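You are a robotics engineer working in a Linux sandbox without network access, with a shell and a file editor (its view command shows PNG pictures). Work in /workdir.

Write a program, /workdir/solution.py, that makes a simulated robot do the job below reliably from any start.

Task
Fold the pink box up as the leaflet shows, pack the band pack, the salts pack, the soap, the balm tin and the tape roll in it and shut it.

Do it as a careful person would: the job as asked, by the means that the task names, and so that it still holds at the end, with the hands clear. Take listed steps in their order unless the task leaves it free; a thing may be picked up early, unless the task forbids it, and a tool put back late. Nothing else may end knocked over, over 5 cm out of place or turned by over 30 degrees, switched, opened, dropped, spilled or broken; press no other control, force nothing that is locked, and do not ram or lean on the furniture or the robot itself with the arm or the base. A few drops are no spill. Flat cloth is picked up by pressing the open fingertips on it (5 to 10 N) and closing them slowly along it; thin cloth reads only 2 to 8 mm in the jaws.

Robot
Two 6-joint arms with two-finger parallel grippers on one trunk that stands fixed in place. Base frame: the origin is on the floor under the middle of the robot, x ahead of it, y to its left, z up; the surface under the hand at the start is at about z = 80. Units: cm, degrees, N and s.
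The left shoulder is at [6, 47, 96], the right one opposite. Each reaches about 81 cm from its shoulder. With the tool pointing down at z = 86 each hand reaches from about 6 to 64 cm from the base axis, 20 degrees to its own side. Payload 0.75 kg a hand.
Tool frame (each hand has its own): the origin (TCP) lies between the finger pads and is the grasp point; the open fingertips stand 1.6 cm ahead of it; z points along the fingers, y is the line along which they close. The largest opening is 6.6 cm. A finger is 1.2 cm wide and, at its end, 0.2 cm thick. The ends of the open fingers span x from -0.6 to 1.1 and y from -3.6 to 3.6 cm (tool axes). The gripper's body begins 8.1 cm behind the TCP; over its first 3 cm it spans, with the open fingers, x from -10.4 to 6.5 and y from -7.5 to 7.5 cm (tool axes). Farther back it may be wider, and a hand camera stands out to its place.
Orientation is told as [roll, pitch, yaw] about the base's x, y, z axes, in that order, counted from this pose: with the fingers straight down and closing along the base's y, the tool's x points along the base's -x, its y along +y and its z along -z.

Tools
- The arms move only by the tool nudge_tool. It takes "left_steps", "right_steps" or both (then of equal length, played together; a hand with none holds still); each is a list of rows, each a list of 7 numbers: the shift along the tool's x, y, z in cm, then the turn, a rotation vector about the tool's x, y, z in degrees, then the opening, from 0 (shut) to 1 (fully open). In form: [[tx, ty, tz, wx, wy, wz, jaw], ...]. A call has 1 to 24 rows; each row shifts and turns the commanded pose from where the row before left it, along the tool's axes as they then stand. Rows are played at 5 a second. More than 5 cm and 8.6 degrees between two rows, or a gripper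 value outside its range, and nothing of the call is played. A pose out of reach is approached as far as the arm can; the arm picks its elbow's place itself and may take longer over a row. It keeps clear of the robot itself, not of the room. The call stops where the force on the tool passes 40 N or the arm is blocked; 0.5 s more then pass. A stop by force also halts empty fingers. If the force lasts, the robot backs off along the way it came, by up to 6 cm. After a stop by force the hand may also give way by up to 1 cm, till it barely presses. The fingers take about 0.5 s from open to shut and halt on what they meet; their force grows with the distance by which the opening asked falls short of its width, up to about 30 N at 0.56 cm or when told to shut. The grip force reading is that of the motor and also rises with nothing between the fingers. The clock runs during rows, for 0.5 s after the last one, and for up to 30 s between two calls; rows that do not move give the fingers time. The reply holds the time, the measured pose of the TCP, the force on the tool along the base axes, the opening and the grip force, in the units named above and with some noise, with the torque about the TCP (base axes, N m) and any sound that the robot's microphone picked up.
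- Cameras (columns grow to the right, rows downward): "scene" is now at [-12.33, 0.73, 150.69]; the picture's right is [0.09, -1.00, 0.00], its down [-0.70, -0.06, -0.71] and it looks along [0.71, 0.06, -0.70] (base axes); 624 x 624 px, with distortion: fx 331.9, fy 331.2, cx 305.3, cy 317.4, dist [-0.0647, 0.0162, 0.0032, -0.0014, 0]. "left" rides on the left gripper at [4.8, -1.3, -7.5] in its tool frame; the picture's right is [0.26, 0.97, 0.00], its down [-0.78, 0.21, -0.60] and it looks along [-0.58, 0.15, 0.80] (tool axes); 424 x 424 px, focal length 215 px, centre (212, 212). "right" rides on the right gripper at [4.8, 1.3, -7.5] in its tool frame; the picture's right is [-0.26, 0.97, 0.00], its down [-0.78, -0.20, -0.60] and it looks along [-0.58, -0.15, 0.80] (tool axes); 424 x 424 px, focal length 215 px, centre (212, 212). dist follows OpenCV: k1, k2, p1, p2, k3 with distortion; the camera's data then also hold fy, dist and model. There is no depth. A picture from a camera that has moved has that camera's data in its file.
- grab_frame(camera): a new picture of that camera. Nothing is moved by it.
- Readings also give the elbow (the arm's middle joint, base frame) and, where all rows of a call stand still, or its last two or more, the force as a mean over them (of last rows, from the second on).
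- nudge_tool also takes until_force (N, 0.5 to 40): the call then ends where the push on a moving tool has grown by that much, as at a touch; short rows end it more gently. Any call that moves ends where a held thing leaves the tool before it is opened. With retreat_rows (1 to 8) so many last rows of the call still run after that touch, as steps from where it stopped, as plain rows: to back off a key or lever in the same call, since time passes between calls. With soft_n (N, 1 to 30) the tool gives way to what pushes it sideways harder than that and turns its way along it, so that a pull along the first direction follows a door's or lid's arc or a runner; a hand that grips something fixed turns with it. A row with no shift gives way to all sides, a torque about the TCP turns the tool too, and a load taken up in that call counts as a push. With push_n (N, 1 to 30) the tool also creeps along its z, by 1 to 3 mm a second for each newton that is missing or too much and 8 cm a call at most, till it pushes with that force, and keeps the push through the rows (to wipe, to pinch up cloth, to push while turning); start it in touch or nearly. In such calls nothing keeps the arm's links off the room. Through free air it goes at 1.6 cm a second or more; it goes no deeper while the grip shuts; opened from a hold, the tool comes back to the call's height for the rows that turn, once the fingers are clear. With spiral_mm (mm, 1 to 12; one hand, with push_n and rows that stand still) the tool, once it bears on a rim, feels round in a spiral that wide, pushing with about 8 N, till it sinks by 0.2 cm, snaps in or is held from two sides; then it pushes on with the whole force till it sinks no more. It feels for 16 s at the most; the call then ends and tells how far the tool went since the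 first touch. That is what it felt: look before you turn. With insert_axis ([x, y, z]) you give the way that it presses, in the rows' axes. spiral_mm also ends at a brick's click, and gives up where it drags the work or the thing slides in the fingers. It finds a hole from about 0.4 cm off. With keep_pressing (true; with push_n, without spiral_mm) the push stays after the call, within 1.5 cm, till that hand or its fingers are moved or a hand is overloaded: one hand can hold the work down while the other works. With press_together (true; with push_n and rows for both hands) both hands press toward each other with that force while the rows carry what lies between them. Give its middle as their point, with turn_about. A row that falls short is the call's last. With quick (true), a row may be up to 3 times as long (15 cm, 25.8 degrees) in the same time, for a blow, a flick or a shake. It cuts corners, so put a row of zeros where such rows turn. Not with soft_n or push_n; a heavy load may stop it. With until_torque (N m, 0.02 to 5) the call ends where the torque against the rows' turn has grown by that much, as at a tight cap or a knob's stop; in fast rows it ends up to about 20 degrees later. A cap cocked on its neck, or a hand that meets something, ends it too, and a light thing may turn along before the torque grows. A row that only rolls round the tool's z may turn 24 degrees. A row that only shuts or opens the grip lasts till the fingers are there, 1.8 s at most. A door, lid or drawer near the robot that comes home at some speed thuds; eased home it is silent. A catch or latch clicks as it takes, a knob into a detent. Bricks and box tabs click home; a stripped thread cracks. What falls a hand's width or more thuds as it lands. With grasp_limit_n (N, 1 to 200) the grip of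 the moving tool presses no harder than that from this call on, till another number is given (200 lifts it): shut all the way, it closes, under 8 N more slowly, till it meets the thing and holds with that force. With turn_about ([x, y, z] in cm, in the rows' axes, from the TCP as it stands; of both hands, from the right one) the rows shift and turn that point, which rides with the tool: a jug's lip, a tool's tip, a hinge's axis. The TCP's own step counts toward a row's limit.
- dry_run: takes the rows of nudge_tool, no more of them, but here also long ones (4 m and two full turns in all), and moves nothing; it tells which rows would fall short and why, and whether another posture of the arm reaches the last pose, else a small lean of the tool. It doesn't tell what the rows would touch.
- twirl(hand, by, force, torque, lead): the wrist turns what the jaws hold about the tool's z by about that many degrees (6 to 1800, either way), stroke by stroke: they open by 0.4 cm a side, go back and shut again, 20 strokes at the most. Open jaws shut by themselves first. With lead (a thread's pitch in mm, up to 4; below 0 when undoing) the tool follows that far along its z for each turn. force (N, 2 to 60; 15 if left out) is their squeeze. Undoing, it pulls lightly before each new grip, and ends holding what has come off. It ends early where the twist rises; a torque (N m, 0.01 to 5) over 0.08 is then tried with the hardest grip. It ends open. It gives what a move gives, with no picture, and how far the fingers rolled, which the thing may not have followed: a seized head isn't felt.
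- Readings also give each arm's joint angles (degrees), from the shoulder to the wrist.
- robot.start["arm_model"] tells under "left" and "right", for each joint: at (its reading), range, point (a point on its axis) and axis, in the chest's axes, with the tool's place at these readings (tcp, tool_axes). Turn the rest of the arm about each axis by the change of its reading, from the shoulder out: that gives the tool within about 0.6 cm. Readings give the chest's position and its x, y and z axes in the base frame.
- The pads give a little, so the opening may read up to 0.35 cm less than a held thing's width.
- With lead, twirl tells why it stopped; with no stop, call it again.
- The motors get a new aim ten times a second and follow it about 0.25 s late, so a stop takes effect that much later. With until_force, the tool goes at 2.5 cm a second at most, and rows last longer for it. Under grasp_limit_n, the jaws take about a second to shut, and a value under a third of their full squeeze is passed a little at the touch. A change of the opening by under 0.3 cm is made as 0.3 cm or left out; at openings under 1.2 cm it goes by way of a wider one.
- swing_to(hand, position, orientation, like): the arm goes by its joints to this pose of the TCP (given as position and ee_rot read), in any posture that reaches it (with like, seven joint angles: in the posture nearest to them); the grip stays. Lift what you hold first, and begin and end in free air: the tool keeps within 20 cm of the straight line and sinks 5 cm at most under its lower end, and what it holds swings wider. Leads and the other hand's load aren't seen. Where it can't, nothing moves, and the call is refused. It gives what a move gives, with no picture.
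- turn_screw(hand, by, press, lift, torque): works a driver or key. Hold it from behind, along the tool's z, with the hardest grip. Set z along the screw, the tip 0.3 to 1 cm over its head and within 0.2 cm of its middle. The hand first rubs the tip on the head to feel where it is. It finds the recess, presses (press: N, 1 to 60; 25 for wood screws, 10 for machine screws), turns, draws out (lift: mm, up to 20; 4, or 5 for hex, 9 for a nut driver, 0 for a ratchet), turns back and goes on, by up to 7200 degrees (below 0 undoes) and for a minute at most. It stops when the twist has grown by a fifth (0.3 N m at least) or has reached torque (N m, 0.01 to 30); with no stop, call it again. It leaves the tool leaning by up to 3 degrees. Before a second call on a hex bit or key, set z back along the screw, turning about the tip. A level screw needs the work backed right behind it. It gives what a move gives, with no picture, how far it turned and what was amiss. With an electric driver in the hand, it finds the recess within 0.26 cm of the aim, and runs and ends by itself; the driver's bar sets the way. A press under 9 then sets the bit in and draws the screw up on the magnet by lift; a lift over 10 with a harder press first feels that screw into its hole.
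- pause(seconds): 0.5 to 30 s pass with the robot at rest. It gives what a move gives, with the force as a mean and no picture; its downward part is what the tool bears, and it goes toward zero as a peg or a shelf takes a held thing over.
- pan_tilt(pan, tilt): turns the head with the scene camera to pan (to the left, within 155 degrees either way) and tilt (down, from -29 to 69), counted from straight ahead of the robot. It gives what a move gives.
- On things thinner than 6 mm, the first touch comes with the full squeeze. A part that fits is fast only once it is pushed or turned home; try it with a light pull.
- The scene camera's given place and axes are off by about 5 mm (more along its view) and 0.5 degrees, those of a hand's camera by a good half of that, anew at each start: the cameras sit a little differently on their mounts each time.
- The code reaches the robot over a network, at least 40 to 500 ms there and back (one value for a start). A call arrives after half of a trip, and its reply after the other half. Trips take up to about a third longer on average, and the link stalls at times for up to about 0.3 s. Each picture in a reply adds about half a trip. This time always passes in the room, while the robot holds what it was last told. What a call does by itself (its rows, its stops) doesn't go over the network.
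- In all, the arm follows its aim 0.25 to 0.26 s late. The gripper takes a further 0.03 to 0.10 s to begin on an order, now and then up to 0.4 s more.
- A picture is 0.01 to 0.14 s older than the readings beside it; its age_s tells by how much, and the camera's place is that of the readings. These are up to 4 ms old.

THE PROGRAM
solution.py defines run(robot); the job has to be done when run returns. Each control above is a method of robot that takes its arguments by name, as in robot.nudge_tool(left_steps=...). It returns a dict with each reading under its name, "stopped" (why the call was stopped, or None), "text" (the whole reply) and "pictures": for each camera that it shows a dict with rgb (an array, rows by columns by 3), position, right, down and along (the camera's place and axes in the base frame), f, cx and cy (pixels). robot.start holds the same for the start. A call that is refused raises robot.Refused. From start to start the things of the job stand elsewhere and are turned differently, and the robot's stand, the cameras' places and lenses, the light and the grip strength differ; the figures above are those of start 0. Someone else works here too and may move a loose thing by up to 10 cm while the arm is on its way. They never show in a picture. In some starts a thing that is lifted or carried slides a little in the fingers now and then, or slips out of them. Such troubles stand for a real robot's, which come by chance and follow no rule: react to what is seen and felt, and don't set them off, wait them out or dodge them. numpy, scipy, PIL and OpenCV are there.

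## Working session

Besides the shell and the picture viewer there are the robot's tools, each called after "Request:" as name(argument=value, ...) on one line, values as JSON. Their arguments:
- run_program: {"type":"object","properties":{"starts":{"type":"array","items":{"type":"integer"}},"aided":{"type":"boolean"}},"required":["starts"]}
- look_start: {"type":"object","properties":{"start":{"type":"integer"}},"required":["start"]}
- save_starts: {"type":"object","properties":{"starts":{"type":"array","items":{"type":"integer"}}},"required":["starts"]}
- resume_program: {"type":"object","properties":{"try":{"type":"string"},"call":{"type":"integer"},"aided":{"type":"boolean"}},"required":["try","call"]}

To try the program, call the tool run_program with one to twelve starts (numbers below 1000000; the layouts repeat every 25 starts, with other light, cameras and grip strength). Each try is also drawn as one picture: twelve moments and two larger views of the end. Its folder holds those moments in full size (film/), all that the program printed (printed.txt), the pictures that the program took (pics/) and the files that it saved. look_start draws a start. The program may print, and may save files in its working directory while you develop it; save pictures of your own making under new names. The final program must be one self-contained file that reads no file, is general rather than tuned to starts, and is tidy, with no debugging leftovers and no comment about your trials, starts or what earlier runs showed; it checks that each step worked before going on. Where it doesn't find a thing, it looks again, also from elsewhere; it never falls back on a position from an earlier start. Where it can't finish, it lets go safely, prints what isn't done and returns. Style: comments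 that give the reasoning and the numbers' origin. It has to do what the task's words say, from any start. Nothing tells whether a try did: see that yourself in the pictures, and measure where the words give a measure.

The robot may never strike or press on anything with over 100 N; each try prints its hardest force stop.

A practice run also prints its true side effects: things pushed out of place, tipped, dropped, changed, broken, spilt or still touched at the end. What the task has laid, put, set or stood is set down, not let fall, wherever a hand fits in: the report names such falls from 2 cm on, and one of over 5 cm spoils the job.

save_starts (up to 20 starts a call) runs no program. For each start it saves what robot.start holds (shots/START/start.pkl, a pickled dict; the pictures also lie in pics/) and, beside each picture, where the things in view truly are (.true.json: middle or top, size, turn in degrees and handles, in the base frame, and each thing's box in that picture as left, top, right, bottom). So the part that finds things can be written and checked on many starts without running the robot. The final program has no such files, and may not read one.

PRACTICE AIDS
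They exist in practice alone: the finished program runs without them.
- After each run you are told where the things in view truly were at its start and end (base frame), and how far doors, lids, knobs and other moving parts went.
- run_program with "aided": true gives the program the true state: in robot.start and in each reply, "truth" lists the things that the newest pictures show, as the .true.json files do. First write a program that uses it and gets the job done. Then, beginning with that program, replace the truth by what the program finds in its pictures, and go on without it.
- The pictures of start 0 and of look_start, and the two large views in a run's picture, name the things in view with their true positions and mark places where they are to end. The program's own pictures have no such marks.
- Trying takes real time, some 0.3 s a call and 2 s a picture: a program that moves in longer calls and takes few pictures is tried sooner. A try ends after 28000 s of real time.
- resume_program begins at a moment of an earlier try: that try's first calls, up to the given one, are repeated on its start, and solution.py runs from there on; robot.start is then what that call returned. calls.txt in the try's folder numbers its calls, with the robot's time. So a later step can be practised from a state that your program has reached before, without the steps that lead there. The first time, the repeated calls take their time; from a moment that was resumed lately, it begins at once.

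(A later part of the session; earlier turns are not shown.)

```bash
cd /workdir && cat src/00_head.py src/10_arm.py src/20_model.py
```

```text
import math

import cv2
import numpy as np
from scipy.spatial.transform import Rotation

TABLE = 80.0            # height of the bench top, cm
OPEN = 6.6              # largest opening of the jaws, cm
TIP = np.array([0.3, 0.0, 1.6])         # midway between the fingertips, in tool axes
DOWN = np.diag([-1.0, 1.0, -1.0])       # tool axes at orientation [0, 0, 0]
X, Y, Z = np.eye(3)


class Trouble(Exception):
    """A step did not work and cannot be put right."""


# ---------------------------------------------------------------- geometry

def rot(v):
    """Rotation matrix of a rotation vector in radians."""
    a = math.sqrt(v[0] * v[0] + v[1] * v[1] + v[2] * v[2])
    if a < 1e-12:
        return np.eye(3)
    x, y, z = v[0] / a, v[1] / a, v[2] / a
    c, s = math.cos(a), math.sin(a)
    k = 1 - c
    return np.array([[c + x * x * k, x * y * k - z * s, x * z * k + y * s],
                     [x * y * k + z * s, c + y * y * k, y * z * k - x * s],
                     [x * z * k - y * s, y * z * k + x * s, c + z * z * k]])


def turn(axis, degrees):
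    return rot(unit(axis) * math.radians(degrees))


def rotvec(R):
    return Rotation.from_matrix(R).as_rotvec()


def unit(v):
    v = np.asarray(v, float)
    return v / np.linalg.norm(v)


def orthonormal(R):
    u, _, vt = np.linalg.svd(R)
    return u @ vt


def wrap(degrees, period=360.0):
    return (degrees + period / 2) % period - period / 2


def vec(*values):
    return np.array(values, float)


# ---------------------------------------------------------------- the arms

MOVING = [0, 1, 3, 4, 5, 6]     # the third of the seven listed joints is rigid
STIFFNESS = 100 * vec(140, 280, 240, 30, 50, 20)     # N cm a radian, from pressing on the bench


class Chain:
    """Kinematics of one arm, from robot.start["arm_model"]."""

    def __init__(self, model, chest):
        self.at = np.radians(np.array(model["at"])[MOVING])
        self.range = np.radians(np.array(model["range"])[MOVING])
        self.point = np.array(model["point"])[MOVING] + chest
        self.axis = np.array([unit(model["axis"][j]) for j in MOVING])
        self.tcp = np.array(model["tcp"]) + chest
        self.R = orthonormal(np.array(model["tool_axes"]).T)
        self.shoulder = self.point[1]

    def forward(self, q):
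        """TCP, tool axes, joint axes and joint places at the joint angles q."""
        R, t = np.eye(3), np.zeros(3)
        axes, points = [], []
        for a, p, d in zip(self.axis, self.point, q - self.at):
            axes.append(R @ a)
            points.append(R @ p + t)
            step = rot(a * d)
            R, t = R @ step, R @ (p - step @ p) + t
        return R @ self.tcp + t, R @ self.R, np.array(axes), np.array(points)

    def inverse(self, p, R, q):
        """Joint angles near q for a pose, and by how much they miss it (cm)."""
        q = q.copy()
        for _ in range(40):
            p1, R1, axes, points = self.forward(q)
            # A turn counts with the 20 cm from the wrist to the TCP.
            miss = np.r_[p - p1, 20 * rotvec(R @ R1.T)]
            if np.abs(miss).max() < 2e-3:
                break
            J = np.vstack([np.cross(axes, p1 - points).T, 20 * axes.T])
            d = np.linalg.solve(J.T @ J + 0.3 * np.eye(6), J.T @ miss)
            q = np.clip(q + d * min(1, 0.4 / (np.abs(d).max() + 1e-12)), *self.range.T)
        return q, float(np.linalg.norm(miss))


class Pose:
    """The place of the point midway between the fingertips, the tool's axes, the opening (cm).

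    press (N) is the push down on the bench; squeeze (cm) is how far the opening that is
    asked for falls short of the true one.
    """

    def __init__(self, tip, R, gap, press=0.0, squeeze=0.0):
        self.tip, self.R, self.gap = np.array(tip, float), R, gap
        self.press, self.squeeze = press, squeeze

    def but(self, shift=0.0, **changes):
        other = Pose(**dict(vars(self), **changes))
        other.tip += shift
        return other

    def toward(self, other, f):
        blend = {k: (1 - f) * v + f * getattr(other, k) for k, v in vars(self).items()}
        return Pose(**dict(blend, R=rot(f * rotvec(other.R @ self.R.T)) @ self.R))


class Arm:
    """One arm, driven in true coordinates.

    Two things stand between a command and the fingertips. Each joint trails its
    command by a dead band, which is learnt from the readings and added ahead of time.
    And the readings are off by a turn and a shift, which the hand camera measures.
    """

    def __init__(self, robot, name):
        self.robot, self.name = robot, name
        start = robot.start
        self.chain = Chain(start["arm_model"][name], np.array(start["chest position"]))
        self.take(start)
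        self.command = self.chain.forward(self.q)[:2]
        self.q_command = self.q.copy()
        self.learnt = np.zeros((2, 6))
        self.twist, self.offset = np.eye(3), np.zeros(3)    # true pose from read pose
        self.mount = np.zeros(3)        # the camera's true place less its given one, tool axes
        self.goal = self.pose()

    def take(self, reply):
        self.reply = reply
        self.read_p = np.array(reply[self.name + "_position"], float)
        self.read_R = Rotation.from_euler(
            "xyz", reply[self.name + "_ee_rot"], degrees=True).as_matrix() @ DOWN
        self.width = reply[self.name + "_grip_width"]
        rough = np.radians(np.array(reply[self.name + "_joint angles"])[MOVING])
        self.q = self.chain.inverse(self.read_p, self.read_R, rough)[0]

    def pose(self):
        R = self.twist @ self.read_R
        return Pose(self.read_p + self.offset + R @ TIP, R, self.width)

    def solve(self, pose, q):
        return self.chain.inverse(pose.tip - pose.R @ TIP - self.offset, self.twist.T @ pose.R, q)

    def load(self, pose, q):
        """Lead of the command over each joint that makes the pose's push."""
        tcp, R, axes, points = self.chain.forward(q)
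        return -pose.press * np.cross(axes, tcp + R @ TIP - points)[:, 2] / STIFFNESS

    def band(self, q):
        """Lead of the command over each joint as it moves down (row 0) or up (row 1).

        Measured in slow steps. The shoulder's friction grows with the arm's reach.
        """
        wrist = self.chain.forward(q)[3][4]
        reach = np.linalg.norm((wrist - self.chain.shoulder)[:2])
        lift = max(0.7, 1.4 + 0.06 * (reach - 38))
        return self.learnt + np.radians([[-0.2, -lift, -0.5, -0.35, -0.45, -0.3],
                                         [0.2, 0.6, 0.55, 0.35, 0.45, 0.3]])

    def plan(self, poses, speed):
        """Rows that lead through the poses; a row takes 0.2 s and speed is in cm/s."""
        path, last = [], self.goal
        for pose in poses:
            # A turn moves the wrist, 20 cm behind the tips, about 0.35 cm a degree.
            angle = math.degrees(np.linalg.norm(rotvec(pose.R @ last.R.T)))
            way = np.linalg.norm(pose.tip - last.tip)
            n = max(1, math.ceil(max(way, 0.2 * angle) / (0.2 * speed) - 0.01),
                    math.ceil(angle / 6.5), math.ceil(way / 3))
            path += [last.toward(pose, (i + 1) / n) for i in range(n)]
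            last = pose
        rows, states = [], []
        q, (p0, R0) = self.q, self.command
        lead = self.q_command - q - self.load(self.goal, q)
        for pose in path:
            q1, miss = self.solve(pose, q)
            if miss > 0.1 or q1[2] < math.radians(12):
                raise Trouble("a pose is out of the %s arm's reach" % self.name)
            band = self.band(q1)
            moves = np.abs(q1 - q) > math.radians(0.05)
            lead = np.where(moves, np.where(q1 > q, band[1], band[0]), np.clip(lead, *band))
            if pose.press > 0:
                # A shoulder at rest would swallow the push, and a rising one, given its
                # whole lead, would lift the fingertip off: both err toward pressing harder.
                rising = q1[1] - q[1] < -math.radians(0.25)
                lead[1] = band[0, 1] * max(0.25, 1 - pose.press / 13) if rising else band[1, 1]
            q_command = q1 + lead + self.load(pose, q1)
            q = np.where(moves, q1, q)
            p1, R1 = self.chain.forward(q_command)[:2]
            spin = rotvec(R0.T @ R1)
            n = max(math.ceil(np.linalg.norm(p1 - p0) / 4.9),
                    math.ceil(math.degrees(np.linalg.norm(spin)) / 8.5), 1)
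            for i in range(n):
                Ri = R0 @ rot(spin * i / n)
                rows.append([float(v) for v in (*(Ri.T @ (p1 - p0) / n), *np.degrees(spin / n),
                                                min(1.0, max(0.0, (pose.gap - pose.squeeze) / OPEN)))])
                states.append((q_command, pose))
            p0, R0 = p1, R1
        return rows, states

    def posture(self, pose):
        """Joint angles for a pose, with the elbow up and the wrist bent down."""
        q = np.radians([30.0, 25, 95, 0, 55, 30])
        level = Pose(pose.tip, DOWN, 0)
        pointing = rotvec(Rotation.align_vectors(pose.R[:, 2], -Z)[0].as_matrix())
        for f in (0.0, 0.35, 0.7, 1.0):
            q = self.solve(level.but(R=rot(f * pointing) @ DOWN), q)[0]
        _, R, axes, _ = self.chain.forward(q)
        q[5] = math.radians(wrap(math.degrees(q[5] + rotvec(self.twist.T @ pose.R @ R.T) @ axes[5])))
        return self.solve(pose, q)

    def ease(self, poses):
        """Degrees left to the nearest awkward posture along a path; below 0 it is no good.

        Awkward are a joint's stop, an elbow near straight and a wrist near straight,
        where the forearm and the hand would have to spin against each other.
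        """
        q, miss = self.posture(poses[0])
        least = math.inf
        for pose in poses:
            q, miss = self.solve(pose, q)
            if miss > 0.1:
                return -90 - miss
            a, (low, high) = np.degrees(q), np.degrees(self.chain.range.T)
            least = min(least, (a - low).min() - 6, (high - a).min() - 6, a[2] - 22, abs(a[4]) - 14)
        return least

    def travel(self, pose, over, speed=22.0):
        """Go to a pose through free air, with the fingertips at the height over or higher."""
        start = self.goal.but(press=0.0, squeeze=0.0)
        up, down = (p.but(Z * max(0.0, over - p.tip[2])) for p in (start, pose))
        q0, (q1, miss) = self.solve(up, self.q)[0], self.posture(down)
        if miss > 0.1:
            raise Trouble("a pose is out of the %s arm's reach" % self.name)
        # The joints are blended, so that the hand rolls the way its stops allow.
        n = 1 + int(np.abs(q1 - q0).max() / math.radians(20))
        path = [up] if up.tip[2] > start.tip[2] + 0.2 else []
        for f in np.arange(1, n + 1) / n:
            R = self.twist @ self.chain.forward(q0 + f * (q1 - q0))[1]
            path.append(up.toward(down, f).but(R=R))
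        if down.tip[2] > pose.tip[2] + 0.2:
            path.append(pose)
        if not self.move(*path, speed=speed):
            raise Trouble("the %s arm met something on its way" % self.name)

    def move(self, *poses, speed=12.0, rest=0, **options):
        """Go through the poses; rest adds so many rows that stand still."""
        rows, states = self.plan(poses, speed)
        rows += [[0.0] * 6 + rows[-1][6:]] * rest
        states += states[-1:] * rest
        for i in range(0, len(rows), 24):
            self.take(self.robot.nudge_tool(**{self.name + "_steps": rows[i:i + 24]}, **options))
            self.q_command, self.goal = states[min(i + 24, len(rows)) - 1]
            self.command = self.chain.forward(self.q_command)[:2]
            if self.reply["stopped"] or "out of reach" in self.reply["text"]:
                # The robot has dropped its command and holds where it is.
                self.q_command = self.q.copy()
                self.command = self.chain.forward(self.q)[:2]
                self.goal = self.pose().but(gap=self.goal.gap)
                return False
        return True

    def settle(self, within=0.08, tries=4):
        """Close in on the goal in free air, and learn the dead bands on the way."""
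        for _ in range(tries):
            now = self.pose()
            angle = np.linalg.norm(rotvec(self.goal.R @ now.R.T))
            if np.linalg.norm(now.tip - self.goal.tip) + 3 * angle < within + 0.02:
                return
            before = self.q
            wanted = self.solve(self.goal, before)[0] - before
            self.move(self.goal)
            band, lead = self.band(self.q), self.q_command - self.q
            for j in np.flatnonzero(np.abs(wanted) > math.radians(0.05)):
                side = int(wanted[j] > 0)
                self.learnt[side, j] += 0.7 * np.clip(lead[j] - band[side, j], -0.01, 0.01)

    def wait(self, seconds):
        self.take(self.robot.pause(seconds=seconds))

    def grip(self, gap, **options):
        return self.move(self.goal.but(gap=gap), **options)


# ---------------------------------------------------------------- the blank

# The blank in its own frame, in cm, measured on pictures of it: the origin is under the
# middle of the floor, y points to the lid and x along the front wall. Panels that come
# in pairs end in "-" or "+" after the sign of their x.
CARD = 0.3
HALF_X, FRONT_Y, BACK_Y = 11.15, -8.17, 8.15        # the creases round the floor
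WALL = 4.9
EAR_Y, TOP_Y, INNER_Y, INNER_END = 7.83, -13.07, -13.73, -18.5
LID_Y, LID_X, FLAP_Y, FLAP_END, WING_END = 13.06, 10.78, 28.35, 32.4, 14.9


class Panel:
    """A stiff panel. Its outline starts with the two ends of its crease."""

    def __init__(self, parent, outline, joined=(), marks=()):
        self.parent, self.outline = parent, np.array(outline, float)
        a, b = self.outline[:2]
        along = unit(b - a)
        out = vec(-along[1], along[0])
        if out @ (self.outline.mean(0) - a) < 0:
            out = -out
        self.pivot = vec(*(a + b) / 2, CARD / 2)
        self.out = vec(*out, 0)
        self.axis = np.cross(self.out, Z)       # a positive angle lifts the panel
        self.length = ((self.outline - a) @ out).max()
        self.hull = cv2.convexHull(self.outline.astype(np.float32))[:, 0].astype(float)
        # Cut edges and creases, each as two ends and the direction away from the card.
        self.cuts, self.creases = [], []
        for i, a in enumerate(self.outline):
            b = self.outline[(i + 1) % len(self.outline)]
            n = unit(vec(b[1] - a[1], a[0] - b[0]))
            if n @ (a - self.outline.mean(0)) < 0:
                n = -n
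            if i == 0 and parent:
                self.creases.append((a, b, n))
            elif i not in joined:
                self.cuts.append((a, b, n))
        self.cuts += [tuple(np.array(v, float) for v in mark) for mark in marks]


def make_panels():
    def across(x0, y0, x1, y1):
        return [(-x0, y0), (x0, y0), (x1, y1), (-x1, y1)]

    slots = [mark for s in (-1, 1) for mark in (
        ((4.25 * s, -7.37), (7.85 * s, -7.37), (0, -1)),
        ((4.25 * s, -7.82), (7.85 * s, -7.82), (0, 1)))]
    panels = {
        "floor": Panel(None, across(HALF_X, FRONT_Y, HALF_X, BACK_Y), range(4), slots),
        "front": Panel("floor", across(11.28, FRONT_Y, 11.28, TOP_Y), [2]),
        "top": Panel("front", across(10.8, TOP_Y, 10.78, INNER_Y), [2]),
        "inner": Panel("top", across(10.78, INNER_Y, 10.55, INNER_END), [2], [
            ((x0, y), (x1, y), (0, -1)) for x0, x1, y in (
                (-10.5, -7.9, INNER_END), (-7.5, -4.6, -18.8), (-4.2, 4.2, INNER_END),
                (4.6, 7.5, -18.8), (7.9, 10.5, INNER_END))]),
        "back": Panel("floor", across(11.25, BACK_Y, 11.25, LID_Y), [2]),
        "lid": Panel("back", across(LID_X, LID_Y, LID_X, FLAP_Y), range(4)),
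        "flap": Panel("lid", across(10.35, FLAP_Y, 9.2, FLAP_END))}
    for s, tag in ((-1, "-"), (1, "+")):
        def mirrored(*points):
            return [(s * x, y) for x, y in points]
        panels["side" + tag] = Panel("floor", mirrored(
            (HALF_X, -EAR_Y), (HALF_X, EAR_Y), (16.07, EAR_Y), (16.07, -EAR_Y)), [1, 3])
        panels["front ear" + tag] = Panel("side" + tag, mirrored(
            (11.42, -EAR_Y), (15.95, -EAR_Y), (15.9, -11.9), (14.9, -13.85), (11.42, -13.85)))
        panels["back ear" + tag] = Panel("side" + tag, mirrored(
            (11.5, EAR_Y), (15.95, EAR_Y), (15.9, 11.5), (14.95, 13.4), (11.5, 13.4)))
        panels["wing" + tag] = Panel("lid", mirrored(
            (LID_X, 13.55), (LID_X, 27.6), (WING_END, 26.1), (WING_END, 18.3), (13.9, 16.0),
            (12.6, 14.45)))
    return panels


PANELS = make_panels()
HINGES = [name for name in PANELS if name != "floor"]


class Box:
    """Where the blank lies and how far each crease is folded (degrees)."""

    def __init__(self, x, y, yaw):
        self.p, self.R = vec(x, y, TABLE), turn(Z, yaw)
        self.angle = dict.fromkeys(HINGES, 0.0)

    def copy(self, **angles):
        other = Box(0, 0, 0)
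        other.p, other.R, other.angle = self.p.copy(), self.R.copy(), dict(self.angle, **angles)
        return other

    @property
    def yaw(self):
        return math.degrees(math.atan2(self.R[1, 0], self.R[0, 0]))

    def at(self, x, y, z=0.0):
        return self.p + self.R @ vec(x, y, z)

    def frames(self):
        """For each panel the turn and shift that take its flat points to the base frame."""
        frames = {"floor": (self.R, self.p)}
        for name in HINGES:
            panel = PANELS[name]
            R, t = frames[panel.parent]
            fold = turn(panel.axis, self.angle[name])
            frames[name] = (R @ fold, R @ (panel.pivot - fold @ panel.pivot) + t)
        return frames
```

```bash
cd /workdir && cat src/40_moves.py src/50_job.py src/dev_job.py src/x5.py mk.sh last.sh
```

```text
# ---------------------------------------------------------------- ways to fold a crease

def sin(degrees):
    return math.sin(math.radians(degrees))


def cos(degrees):
    return math.cos(math.radians(degrees))


def heading(degrees):
    return vec(cos(degrees), sin(degrees))


def ramp(a, b, rows):
    """From one pose to another in so many rows."""
    return [a.toward(b, (i + 1) / rows) for i in range(rows)]


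class Section:
    """Hand poses in an upright plane: u runs from the origin along out, v up from the bench.

    The fingers close in that plane. side (+1 or -1) says on which side of it the hand's
    camera is, and lean tips the hand out of it, about the line between the fingertips.
    """

    def __init__(self, origin, out, side=1, lean=0.0):
        self.origin, self.out = vec(*origin[:2], TABLE), unit(out * vec(1, 1, 0))
        self.axis = np.cross(self.out, Z)
        x = side * self.axis
        self.R = turn(self.out, lean) @ np.array([x, np.cross(-Z, x), -Z]).T

    def pose(self, u, v, tilt, gap, press=0.0, squeeze=0.0):
        """The inner fingertip is at (u, v); a positive tilt lifts the outer one."""
        T = turn(self.axis, tilt)
        tip = self.origin + u * self.out + v * Z + gap / 2 * (T @ self.out)
        return Pose(tip, T @ self.R, gap, press, squeeze)

    def bearing(self, inset, tilt, gap, press, squeeze=0.0):
        """The inner fingertip bears on the card at inset from the crease."""
        return self.pose(-inset, tip_height(tilt), tilt, gap, press, squeeze)


def tip_height(tilt):
    """Of a fingertip's inner corner on the card: tips are 0.2 cm thick, and touch 0.1 cm early."""
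    return CARD + 0.1 + 0.2 * sin(max(tilt, 0))


def stroke_path(length, inset, start, end, tilt):
    """Fold angle, tilt and opening of the hand, step by step, from start to end.

    The inner fingertip holds the card down and the outer finger has the panel's edge.
    While the panel is within 45 degrees of the closing line, the pad's friction (about
    0.85) locks the edge on the finger, and only tilting the hand carries it up. After
    that the edge slides, and closing the jaws does the rest. Past 55 degrees of tilt
    the gripper's body would near the bench, so a flat panel takes several strokes.
    """
    def edge(angle):
        return vec(inset, CARD / 2 - tip_height(tilt)) + length * heading(angle)

    depth = edge(start) @ heading(tilt + 90)        # of the edge, up the finger
    steps, sliding = [], False
    for angle in np.append(np.arange(start, end - 3, 7.0), end):
        e = edge(angle)
        if not sliding:
            tilt = math.degrees(math.atan2(e[1], e[0]) - math.asin(depth / np.linalg.norm(e)))
            sliding = angle - tilt > 45
            if tilt > 55:
                break
        else:
            tilt = max(tilt, min(tilt + 5, 45.0))
        if angle - tilt <= 90:
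            gap = e @ heading(tilt) + CARD / 2 * sin(angle - tilt)
        elif e @ heading(tilt) > 0.1:
            # The fingertip has taken over from the finger's face and pushes on the panel.
            gap = (e @ heading(angle - 90) + CARD / 2) / sin(angle - tilt)
        else:
            break                                   # the edge has met the inner finger
        steps.append((angle, tilt, gap, sliding))
    return steps


def spring_back(angle):
    """Where a crease comes to rest after being bent so far; it keeps more if held."""
    return max(0.0, 0.55 * (angle - 13))


def front_profile(wall, inner, reach):
    """Points of the front wall's outer face in its section: (u, v) of the wall's top, of
    the inner wall's top, and of the inner wall at reach from its top.

    wall and inner are the directions of the two walls; the strip between them halves the turn.
    """
    top = vec(0, CARD / 2) + WALL * heading(wall)
    strip = (wall + inner) / 2
    knee = top + (TOP_Y - INNER_Y) * heading(strip)
    return [point + CARD / 2 * heading(normal - 90) for point, normal in (
        (top, wall), (knee, strip), (knee + reach * heading(inner), inner))]
# ---------------------------------------------------------------- the job

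PRESS = 12.0        # N on the fingertip that holds the card down; its friction must bear PINCH
PINCH = 9.0         # N between the fingers while they carry a panel by its edge
CLEAR = TABLE + 9   # fingertips this high pass over every wall but the upright lid


class Job:
    def __init__(self, robot):
        self.robot = robot
        self.left, self.right = Arm(robot, "left"), Arm(robot, "right")
        self.box = None

    # ------------------------------------------------------------ folding

    def across(self, name, side=1, lean=0.0, beyond=0.0):
        """The section through the middle of a crease, or of a line so far beyond it."""
        panel = PANELS[name]
        R, t = self.box.frames()[panel.parent]
        middle = panel.pivot + beyond * panel.out
        if name.startswith("wing"):
            middle[1] = 22.2        # the wing's edge is straight only from 18.3 to 26.1
        return Section(R @ middle + t, R @ panel.out, side, lean)

    def grasp_for(self, name, tilts):
        """Side and lean with which the arm gets through the tilts at its ease."""
        def merit(grasp):
            section = self.across(name, *grasp)
            ease = self.left.ease([section.bearing(1.5, t, 6.0, 0) for t in tilts])
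            return min(ease, 8) - abs(grasp[1]) / 5 + ease / 100
        return max(((side, lean) for side in (1, -1) for lean in (0, 14, -14, 24, -24)), key=merit)

    def stroke(self, section, length, start, end, inset, hold, tilt):
        """One pinch of a panel between its edge and the card inside its crease.

        Returns by how many degrees a flat panel wants another tilt at the next try.
        """
        arm = self.left
        inset = min(inset, OPEN - 0.55 - length * cos(start) - CARD / 2 * sin(start))
        steps = stroke_path(length, inset, start, end, tilt)
        arm.move(section.pose(-inset, 6.5, tilt, OPEN), section.pose(-inset, 1.1, tilt, OPEN))
        if start < 20:
            arm.settle(0.12, 2)
        arm.move(*ramp(arm.goal, section.bearing(inset, tilt, OPEN, PRESS), 3))
        spare, amiss = 0.0, 0.0
        if not steps[0][3]:
            # The jaws close till the outer finger has the edge, and tell where it lies.
            before = arm.pose()
            stopped = not arm.move(arm.goal.but(squeeze=OPEN), rest=4, grasp_limit_n=PINCH)
            now = arm.pose()
            slid = (now.tip - before.tip) @ section.out + (before.gap - now.gap) / 2
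            spare = now.gap - steps[0][2]
            if start < 4 and spare < -0.8:
                amiss = -0.9        # the outer fingertip went over the card
            if stopped or start < 4 and slid > 0.5 and before.gap - now.gap < slid + 0.35:
                amiss = 0.9         # it stuck on the bench, and the inner one slid
            self.trace("pinch slid %.2f spare %.2f amiss %.1f" % (slid, spare, amiss))
            section.origin += section.out * ((now.tip - section.origin) @ section.out - now.gap / 2 + inset)
            arm.goal = section.bearing(inset, tilt, now.gap, PRESS, OPEN)
        if not amiss:
            # While the edge is locked on the finger the jaws keep their force; once it
            # slides, they have to close in step with the arm.
            path = [section.bearing(inset, t, gap + (0 if sliding else spare), PRESS + 3,
                                    0.1 if sliding else 0.7 if angle - t > 28 else OPEN)
                    for angle, t, gap, sliding in steps[1:]]
            done = arm.move(*ramp(arm.goal, path[0], 2), *path[1:], speed=6, grasp_limit_n=PINCH)
            if done and hold:
                arm.wait(hold)
            self.trace("stroke %.0f" % steps[-1][0])
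            # The panel is eased back to rest while the blank is still held, or it would jump.
            back = [section.bearing(inset, t, min(OPEN, gap + 0.4), 4) for angle, t, gap, _ in steps
                    if angle > spring_back(steps[-1][0]) - 7]
            if done:
                arm.move(*back[::-1], speed=8)
        # Jaws that open while tilted would drive the lower finger into the bench: lift first.
        lifted = arm.goal.but(0.8 * Z, gap=arm.width, press=0.0, squeeze=0.0)
        arm.move(*ramp(arm.goal.but(gap=arm.width, squeeze=0.0), lifted, 2),
                 lifted.but(1.5 * Z, gap=min(OPEN, arm.width + 1.5)), section.pose(-inset, 7.5, 0, OPEN))
        return amiss

    def fold(self, name, least, end, hold=3.0):
        """Fold a panel till it stays at least so far up, bending it to end for that.

        The card keeps about 0.55 of a fold, and 0.6 of one that is held for some seconds.
        """
        arm = self.left
        crease, hinges, beyond, lead, inset = name, [name], 0.0, 0.0, None
        length = PANELS[name].length
        if name == "inner":         # the two creases of the wall's top act as one between them
            crease, hinges, beyond, length, inset = "top", ["top", "inner"], 0.33, 5.1, 4.0
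        elif name == "front":       # the bent top of the wall serves as its edge
            length, lead, inset = 5.5, 5.0, 2.0
        grasp = self.grasp_for(crease, range(-3, 58, 10))
        arm.travel(self.across(crease, *grasp, beyond).pose(-2, 7.5, 0, OPEN), CLEAR)
        # On a flat panel the outer fingertip has to hover below the card's face: of the
        # 2.6 degrees that the card's thickness makes across the jaws, it takes four fifths.
        dip = -2.1
        for _ in range(10):
            self.look(arm, hinges)
            angle = max(0.0, sum(self.box.angle[h] for h in hinges))
            if angle >= least:
                return
            dip += self.stroke(self.across(crease, *grasp, beyond), length, angle + lead, end + lead,
                               inset or length + 0.2, hold if angle > 22 else 0,
                               min(1.0, dip + angle / 4))
        raise Trouble("the %s panel would not fold" % name)

    def fold_ear(self, name, least=62.0):
        """One fingertip pins the floor in the corner and the other swings the ear round it."""
        arm = self.left
        sx, sy = (1 if name[-1] == "+" else -1), (1 if name.startswith("back") else -1)

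        def path(side):
            along, inward = self.box.R @ vec(0, -sy, 0), self.box.R @ vec(-sx, 0, 0)
            # The ear ends on the pinning finger, 145 degrees round. A finger widens by
            # 2.5 cm toward the camera; where that side faces the wall, the hand leans off it.
            pin = self.box.at(sx * HALF_X, sy * EAR_Y) + 3.3 * along + 2.4 * inward
            toward = side * np.cross(-along, Z) @ inward
            lean = 0.0 if toward > 0 else -14.0 * side
            return [Section(pin, -cos(a) * along - sin(a) * inward, side, lean).bearing(0, 4, gap, 12)
                    for a, gap in ((54, 6.5), (32, 6.4), (10, 5.8), (-10, 5.0), (-28, 3.8),
                                   (-42, 2.6), (-50, 1.4), (-55, 0.4))], lean

        side = max((1, -1), key=lambda s: min(arm.ease(path(s)[0]), 8) - abs(path(s)[1]) / 10)
        for attempt in range(4):
            arm.travel(path(side)[0][0].but(7 * Z, press=0), TABLE + 7)
            self.look(arm, [name])
            poses = path(side)[0]
            arm.move(poses[0].but(0.8 * Z, press=0))
            arm.move(*ramp(arm.goal, poses[0], 2), *poses[1:], speed=6, rest=5, grasp_limit_n=PINCH)
            self.trace("ear")
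            arm.move(*[p.but(press=6) for p in poses[-2:-5:-1]], poses[-4].but(0.6 * Z, press=0),
                     poses[-4].but(7 * Z, press=0))
            arm.grip(OPEN)
            self.look(arm, [name])
            if self.box.angle[name] >= least:
                return
        raise Trouble("the %s would not fold" % name)

    def roll_front(self):
        """The fingers cage the half-raised front wall and roll its inner wall over the ears."""
        arm = self.left
        side, lean = self.grasp_for("front", (-15, 0))
        arm.travel(self.across("front", side).pose(-1, 10, -15, OPEN), TABLE + 10)
        self.look(arm, ["front"])
        section = self.across("front", side)
        start = self.box.angle["front"]

        def cage(wall, inner, tilt, press, slack=0.0):
            *corners, touch = front_profile(wall, inner, 3.8)
            gap = max((corner - touch) @ heading(tilt) for corner in corners)
            return section.pose(*touch, tilt, min(OPEN, gap + slack), press)

        first = cage(start, start + self.box.angle["top"] + self.box.angle["inner"], -15, 0, 3)
        arm.move(first.but(1.0 * Z))
        arm.move(first, cage(start, 167, -15, 5, 0.8), speed=5)
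        self.trace("on ears")
        for step in ((55, 174, -15, 6), (65, 181, -14, 6), (75, 191, -11, 6), (85, 205, -7, 5),
                     (90, 225, -3, 3), (90, 242, 0, 2), (90, 256, 0, 0), (90, 270, 0, 0)):
            if step[0] > start:
                arm.move(cage(*step), speed=4, grasp_limit_n=20)
                self.trace("roll %d %d" % step[:2])
        arm.move(arm.goal.but(squeeze=1), rest=5)
        self.trace("squeezed")
        arm.move(arm.goal.but(gap=3, squeeze=0))
        arm.move(arm.goal.but(7 * Z))
        arm.grip(OPEN)
        self.look(arm, ["front"])

    def drag(self, x, y, yaw):
        """Slide the blank, with both fingertips pressed on its floor."""
        arm = self.left
        arm.travel(Pose(self.box.at(0, 0, 7), self.box.R @ DOWN, OPEN), TABLE + 7)
        self.look(arm, [])
        start = Pose(self.box.at(0, 0, CARD), self.box.R @ DOWN, OPEN, 8)
        arm.move(start.but(0.8 * Z, press=0))
        arm.move(*ramp(arm.goal, start, 2), start.but(tip=vec(x, y, TABLE + CARD), R=turn(Z, yaw) @ DOWN), speed=5)
        self.trace("dragged")
        arm.move(arm.goal.but(7 * Z, press=0))
        self.box = Box(x, y, yaw)



    def place(self, x, y, yaw):
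        """Move the box by its near side wall."""
        arm = self.left
        goal = Box(x, y, yaw)

        def holding(box, side):
            return Section(box.at(-HALF_X, 0), box.R @ -X, side).pose(0, 2.8, 0, 0)

        side = max((1, -1), key=lambda s: arm.ease([holding(b, s) for b in (self.box, goal)]))
        arm.travel(holding(self.box, side).but(5 * Z, gap=OPEN), CLEAR)
        self.look(arm, ["side-"])
        start, end = holding(self.box, side), holding(goal, side)
        lean = self.box.R @ -X * 3.8 * cos(self.box.angle["side-"])
        arm.move(start.but(lean + 3.5 * Z, gap=5), start.but(lean, gap=5))
        arm.move(start, speed=4, rest=4, grasp_limit_n=14)
        # Lifted a little, the box rubs on the bench with its own weight only.
        arm.move(start.but(0.6 * Z), end.but(0.6 * Z), end, speed=6)
        arm.settle(0.2, 2)
        lean = goal.R @ -X * 3.8 * cos(self.box.angle["side-"])
        arm.move(end.but(lean, gap=5), speed=4)
        arm.move(end.but(lean + 5 * Z, gap=5), end.but(5 * Z, gap=OPEN))
        self.box.p, self.box.R = goal.p, goal.R
        self.look(arm, ["side-"])
class Counted:
    def __init__(s, robot, n=0): s._r = robot; s.n = n; s.start = robot.start; s.Refused = robot.Refused; s.last = robot.start
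    def __getattr__(s, k):
        f = getattr(s._r, k)
        def g(**kw):
            r = f(**kw); s.n += 1; s.last = r
            if r.get('stopped'): print('   STOP', s.n, r['stopped'][:110])
            if r.get('sound'): print('   SOUND', s.n, r['sound'])
            if 'out of reach' in r['text']: print('   REACH', s.n)
            return r
        return g
KEEP = ('command', 'q_command', 'learnt', 'twist', 'offset', 'mount', 'q')
class Dev(Job):
    def __init__(s, robot):
        super().__init__(Counted(robot)); s.ims = []; s.log = []; s.verbose = False
        for a in (s.left, s.right):
            def mv(*p, _a=a, _m=a.move, **k):
                r = _m(*p, **k)
                if s.verbose: s.trace('mv%d P%.0f lead%s' % (s.robot.n, _a.goal.press, np.degrees(_a.q_command - _a.q).round(1)), _a)
                return r
            a.move = mv
    def save(s, label):
        st = dict(n=s.robot.n, box=(s.box.p, s.box.R, s.box.angle), arms=[({k: getattr(a, k) for k in KEEP}, vars(a.goal), a.reply['text'] and {k: v for k, v in a.reply.items() if k != 'pictures'}) for a in (s.left, s.right)])
        pickle.dump(st, open('state_%s.pkl' % label, 'wb')); print('== saved', label, 'call', s.robot.n, 't', s.left.reply['time_s'])
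    def load(s, run, label):
        st = pickle.load(open('/workdir/runs/%s/state_%s.pkl' % (run, label), 'rb'))
        s.robot.n = st['n']; s.box = Box(0, 0, 0); s.box.p, s.box.R, s.box.angle = st['box']
        for a, (d, g, reply) in zip((s.left, s.right), st['arms']):
            a.take(reply); vars(a).update(d); a.goal = Pose(**g)
    def begin(s):
        st = s.robot.start
        for a in (s.left, s.right): a.mount = find_mount(View(st['pictures'][a.name], a))
        v = View(st['pictures']['scene']); b, _ = find_blank(v)
        v.spread = np.r_[np.radians([.1] * 3), [.1] * 3]
        s.box = fit([v], b, slide=2, spin=4, reach=(5, 3, 2, 2))
        s.look(s.left, [], first=True, pic=st['pictures']['left'])
        s.right.travel(Pose([30, -35, 105], DOWN, OPEN), 100)
    def look(s, arm, hinges, first=False, pic=None):
        tr = {}; tb = None; before = dict(s.box.angle); guess = s.box.p.copy(), s.box.R.copy()
        if pic is None:
            r = s.robot.grab_frame(camera=arm.name); pic = r['pictures'][arm.name]
            tr = true_angles(r); tb = true_box(r); s.box.angle.update(tr)
            guess = s.box.p.copy(), s.box.R.copy()
            if tb: s.box.p, s.box.R = vec(*tb[0][:2], TABLE), turn(Z, tb[1])
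        v = View(pic, arm); v.spread = np.r_[np.radians([4 if first else 1.5] * 3), [.3] * 3]
        s.log.append(dict(pic=pic, reply={k: x for k, x in arm.reply.items() if k != 'pictures'}, arm=arm.name, cal=(arm.twist, arm.offset, arm.mount), p=guess[0], R=guess[1], before=before, true=dict(s.box.angle), tb=tb, hinges=hinges))
        s.box = fit([v], s.box, None, slide=1.5 if first else .3, spin=3 if first else .6, reach=(30, 20, 12, 7, 4, 2.5, 2.5))
        if s.box.quality > .5:
            arm.twist = rot(v.correction()[0]) @ arm.twist; arm.offset = v.pivot - arm.read_p; arm.goal = arm.pose().but(gap=arm.goal.gap)
        print('look', s.robot.n, 'q%.2f' % s.box.quality, s.box.count, 'tw', np.degrees(rotvec(arm.twist)).round(1), 'box', s.box.p[:2].round(1), '%.1f' % s.box.yaw, tb and (tb[0][:2], tb[1]), ' '.join('%s=%.0f' % (h, s.box.angle[h]) for h in hinges))
        s.ims.append(draw(v, s.box, 1.0, str(s.robot.n)))
    def snap(s, cam='scene'):
        r = s.robot.grab_frame(camera=cam); pic = r['pictures'][cam]; im = pic['rgb'][..., ::-1].copy()
        if cam == 'scene':
            u = np.clip(View(pic).project(s.box.at(0, 4, 3)).astype(int), 106, 624 - 106)
            im = cv2.resize(im[u[1] - 106:u[1] + 106, u[0] - 106:u[0] + 106], None, fx=2, fy=2, interpolation=cv2.INTER_CUBIC)
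        s.ims.append(im); print('snap', true_box(r), brief(true_angles(r)))
    def trace(s, text, arm=None):
        arm = arm or s.left; r = arm.reply; p, g = arm.pose(), arm.goal
        print('  ', text, 'err', (s.box.R.T @ (p.tip - g.tip)).round(1), 'w%.1f/%.1f' % (arm.width, g.gap), 'gf', r[arm.name + '_finger_force'], 'F', np.round(r[arm.name + '_force']).astype(int), (true_box(r) or [[0]])[0][:2], brief({k: v for k, v in true_angles(r).items() if abs(v - s.box.angle[k]) > 2}, 0))
    def end(s, n=4):
        ims = s.ims[-12:]
        while len(ims) % n: ims.append(ims[0] * 0)
        if ims: cv2.imwrite('sheet.png', np.vstack([np.hstack(ims[i:i + n]) for i in range(0, len(ims), n)]))
        pickle.dump(s.log, open('log.pkl', 'wb'))
        print(' ' * 2500)
def run(robot):
    J = Dev(robot)
    try: script(J)
    except Exception:
        import traceback; print(traceback.format_exc()[-900:])
    finally: J.end()
def script(J):
    J.load('023_start16', 'ears')
    J.place(39.5, 26, 0); J.save('far')
    J.fold('inner', 80, 165); J.snap(); J.save('inner')
    J.fold('front', 42, 88); J.snap(); J.save('front')
    J.roll_front(); J.snap(); J.save('roll')
cd /workdir; cat src/[0-5]*.py src/dbg.py src/dev_job.py src/$1.py > solution.py
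cd /workdir; d=$(ls -d runs/* | tail -1); echo $d; grep -v '^          *$' $d/printed.txt | cut -c1-260 | tail -${1:-60}; cp $d/sheet.png v/a.png 2>/dev/null
```

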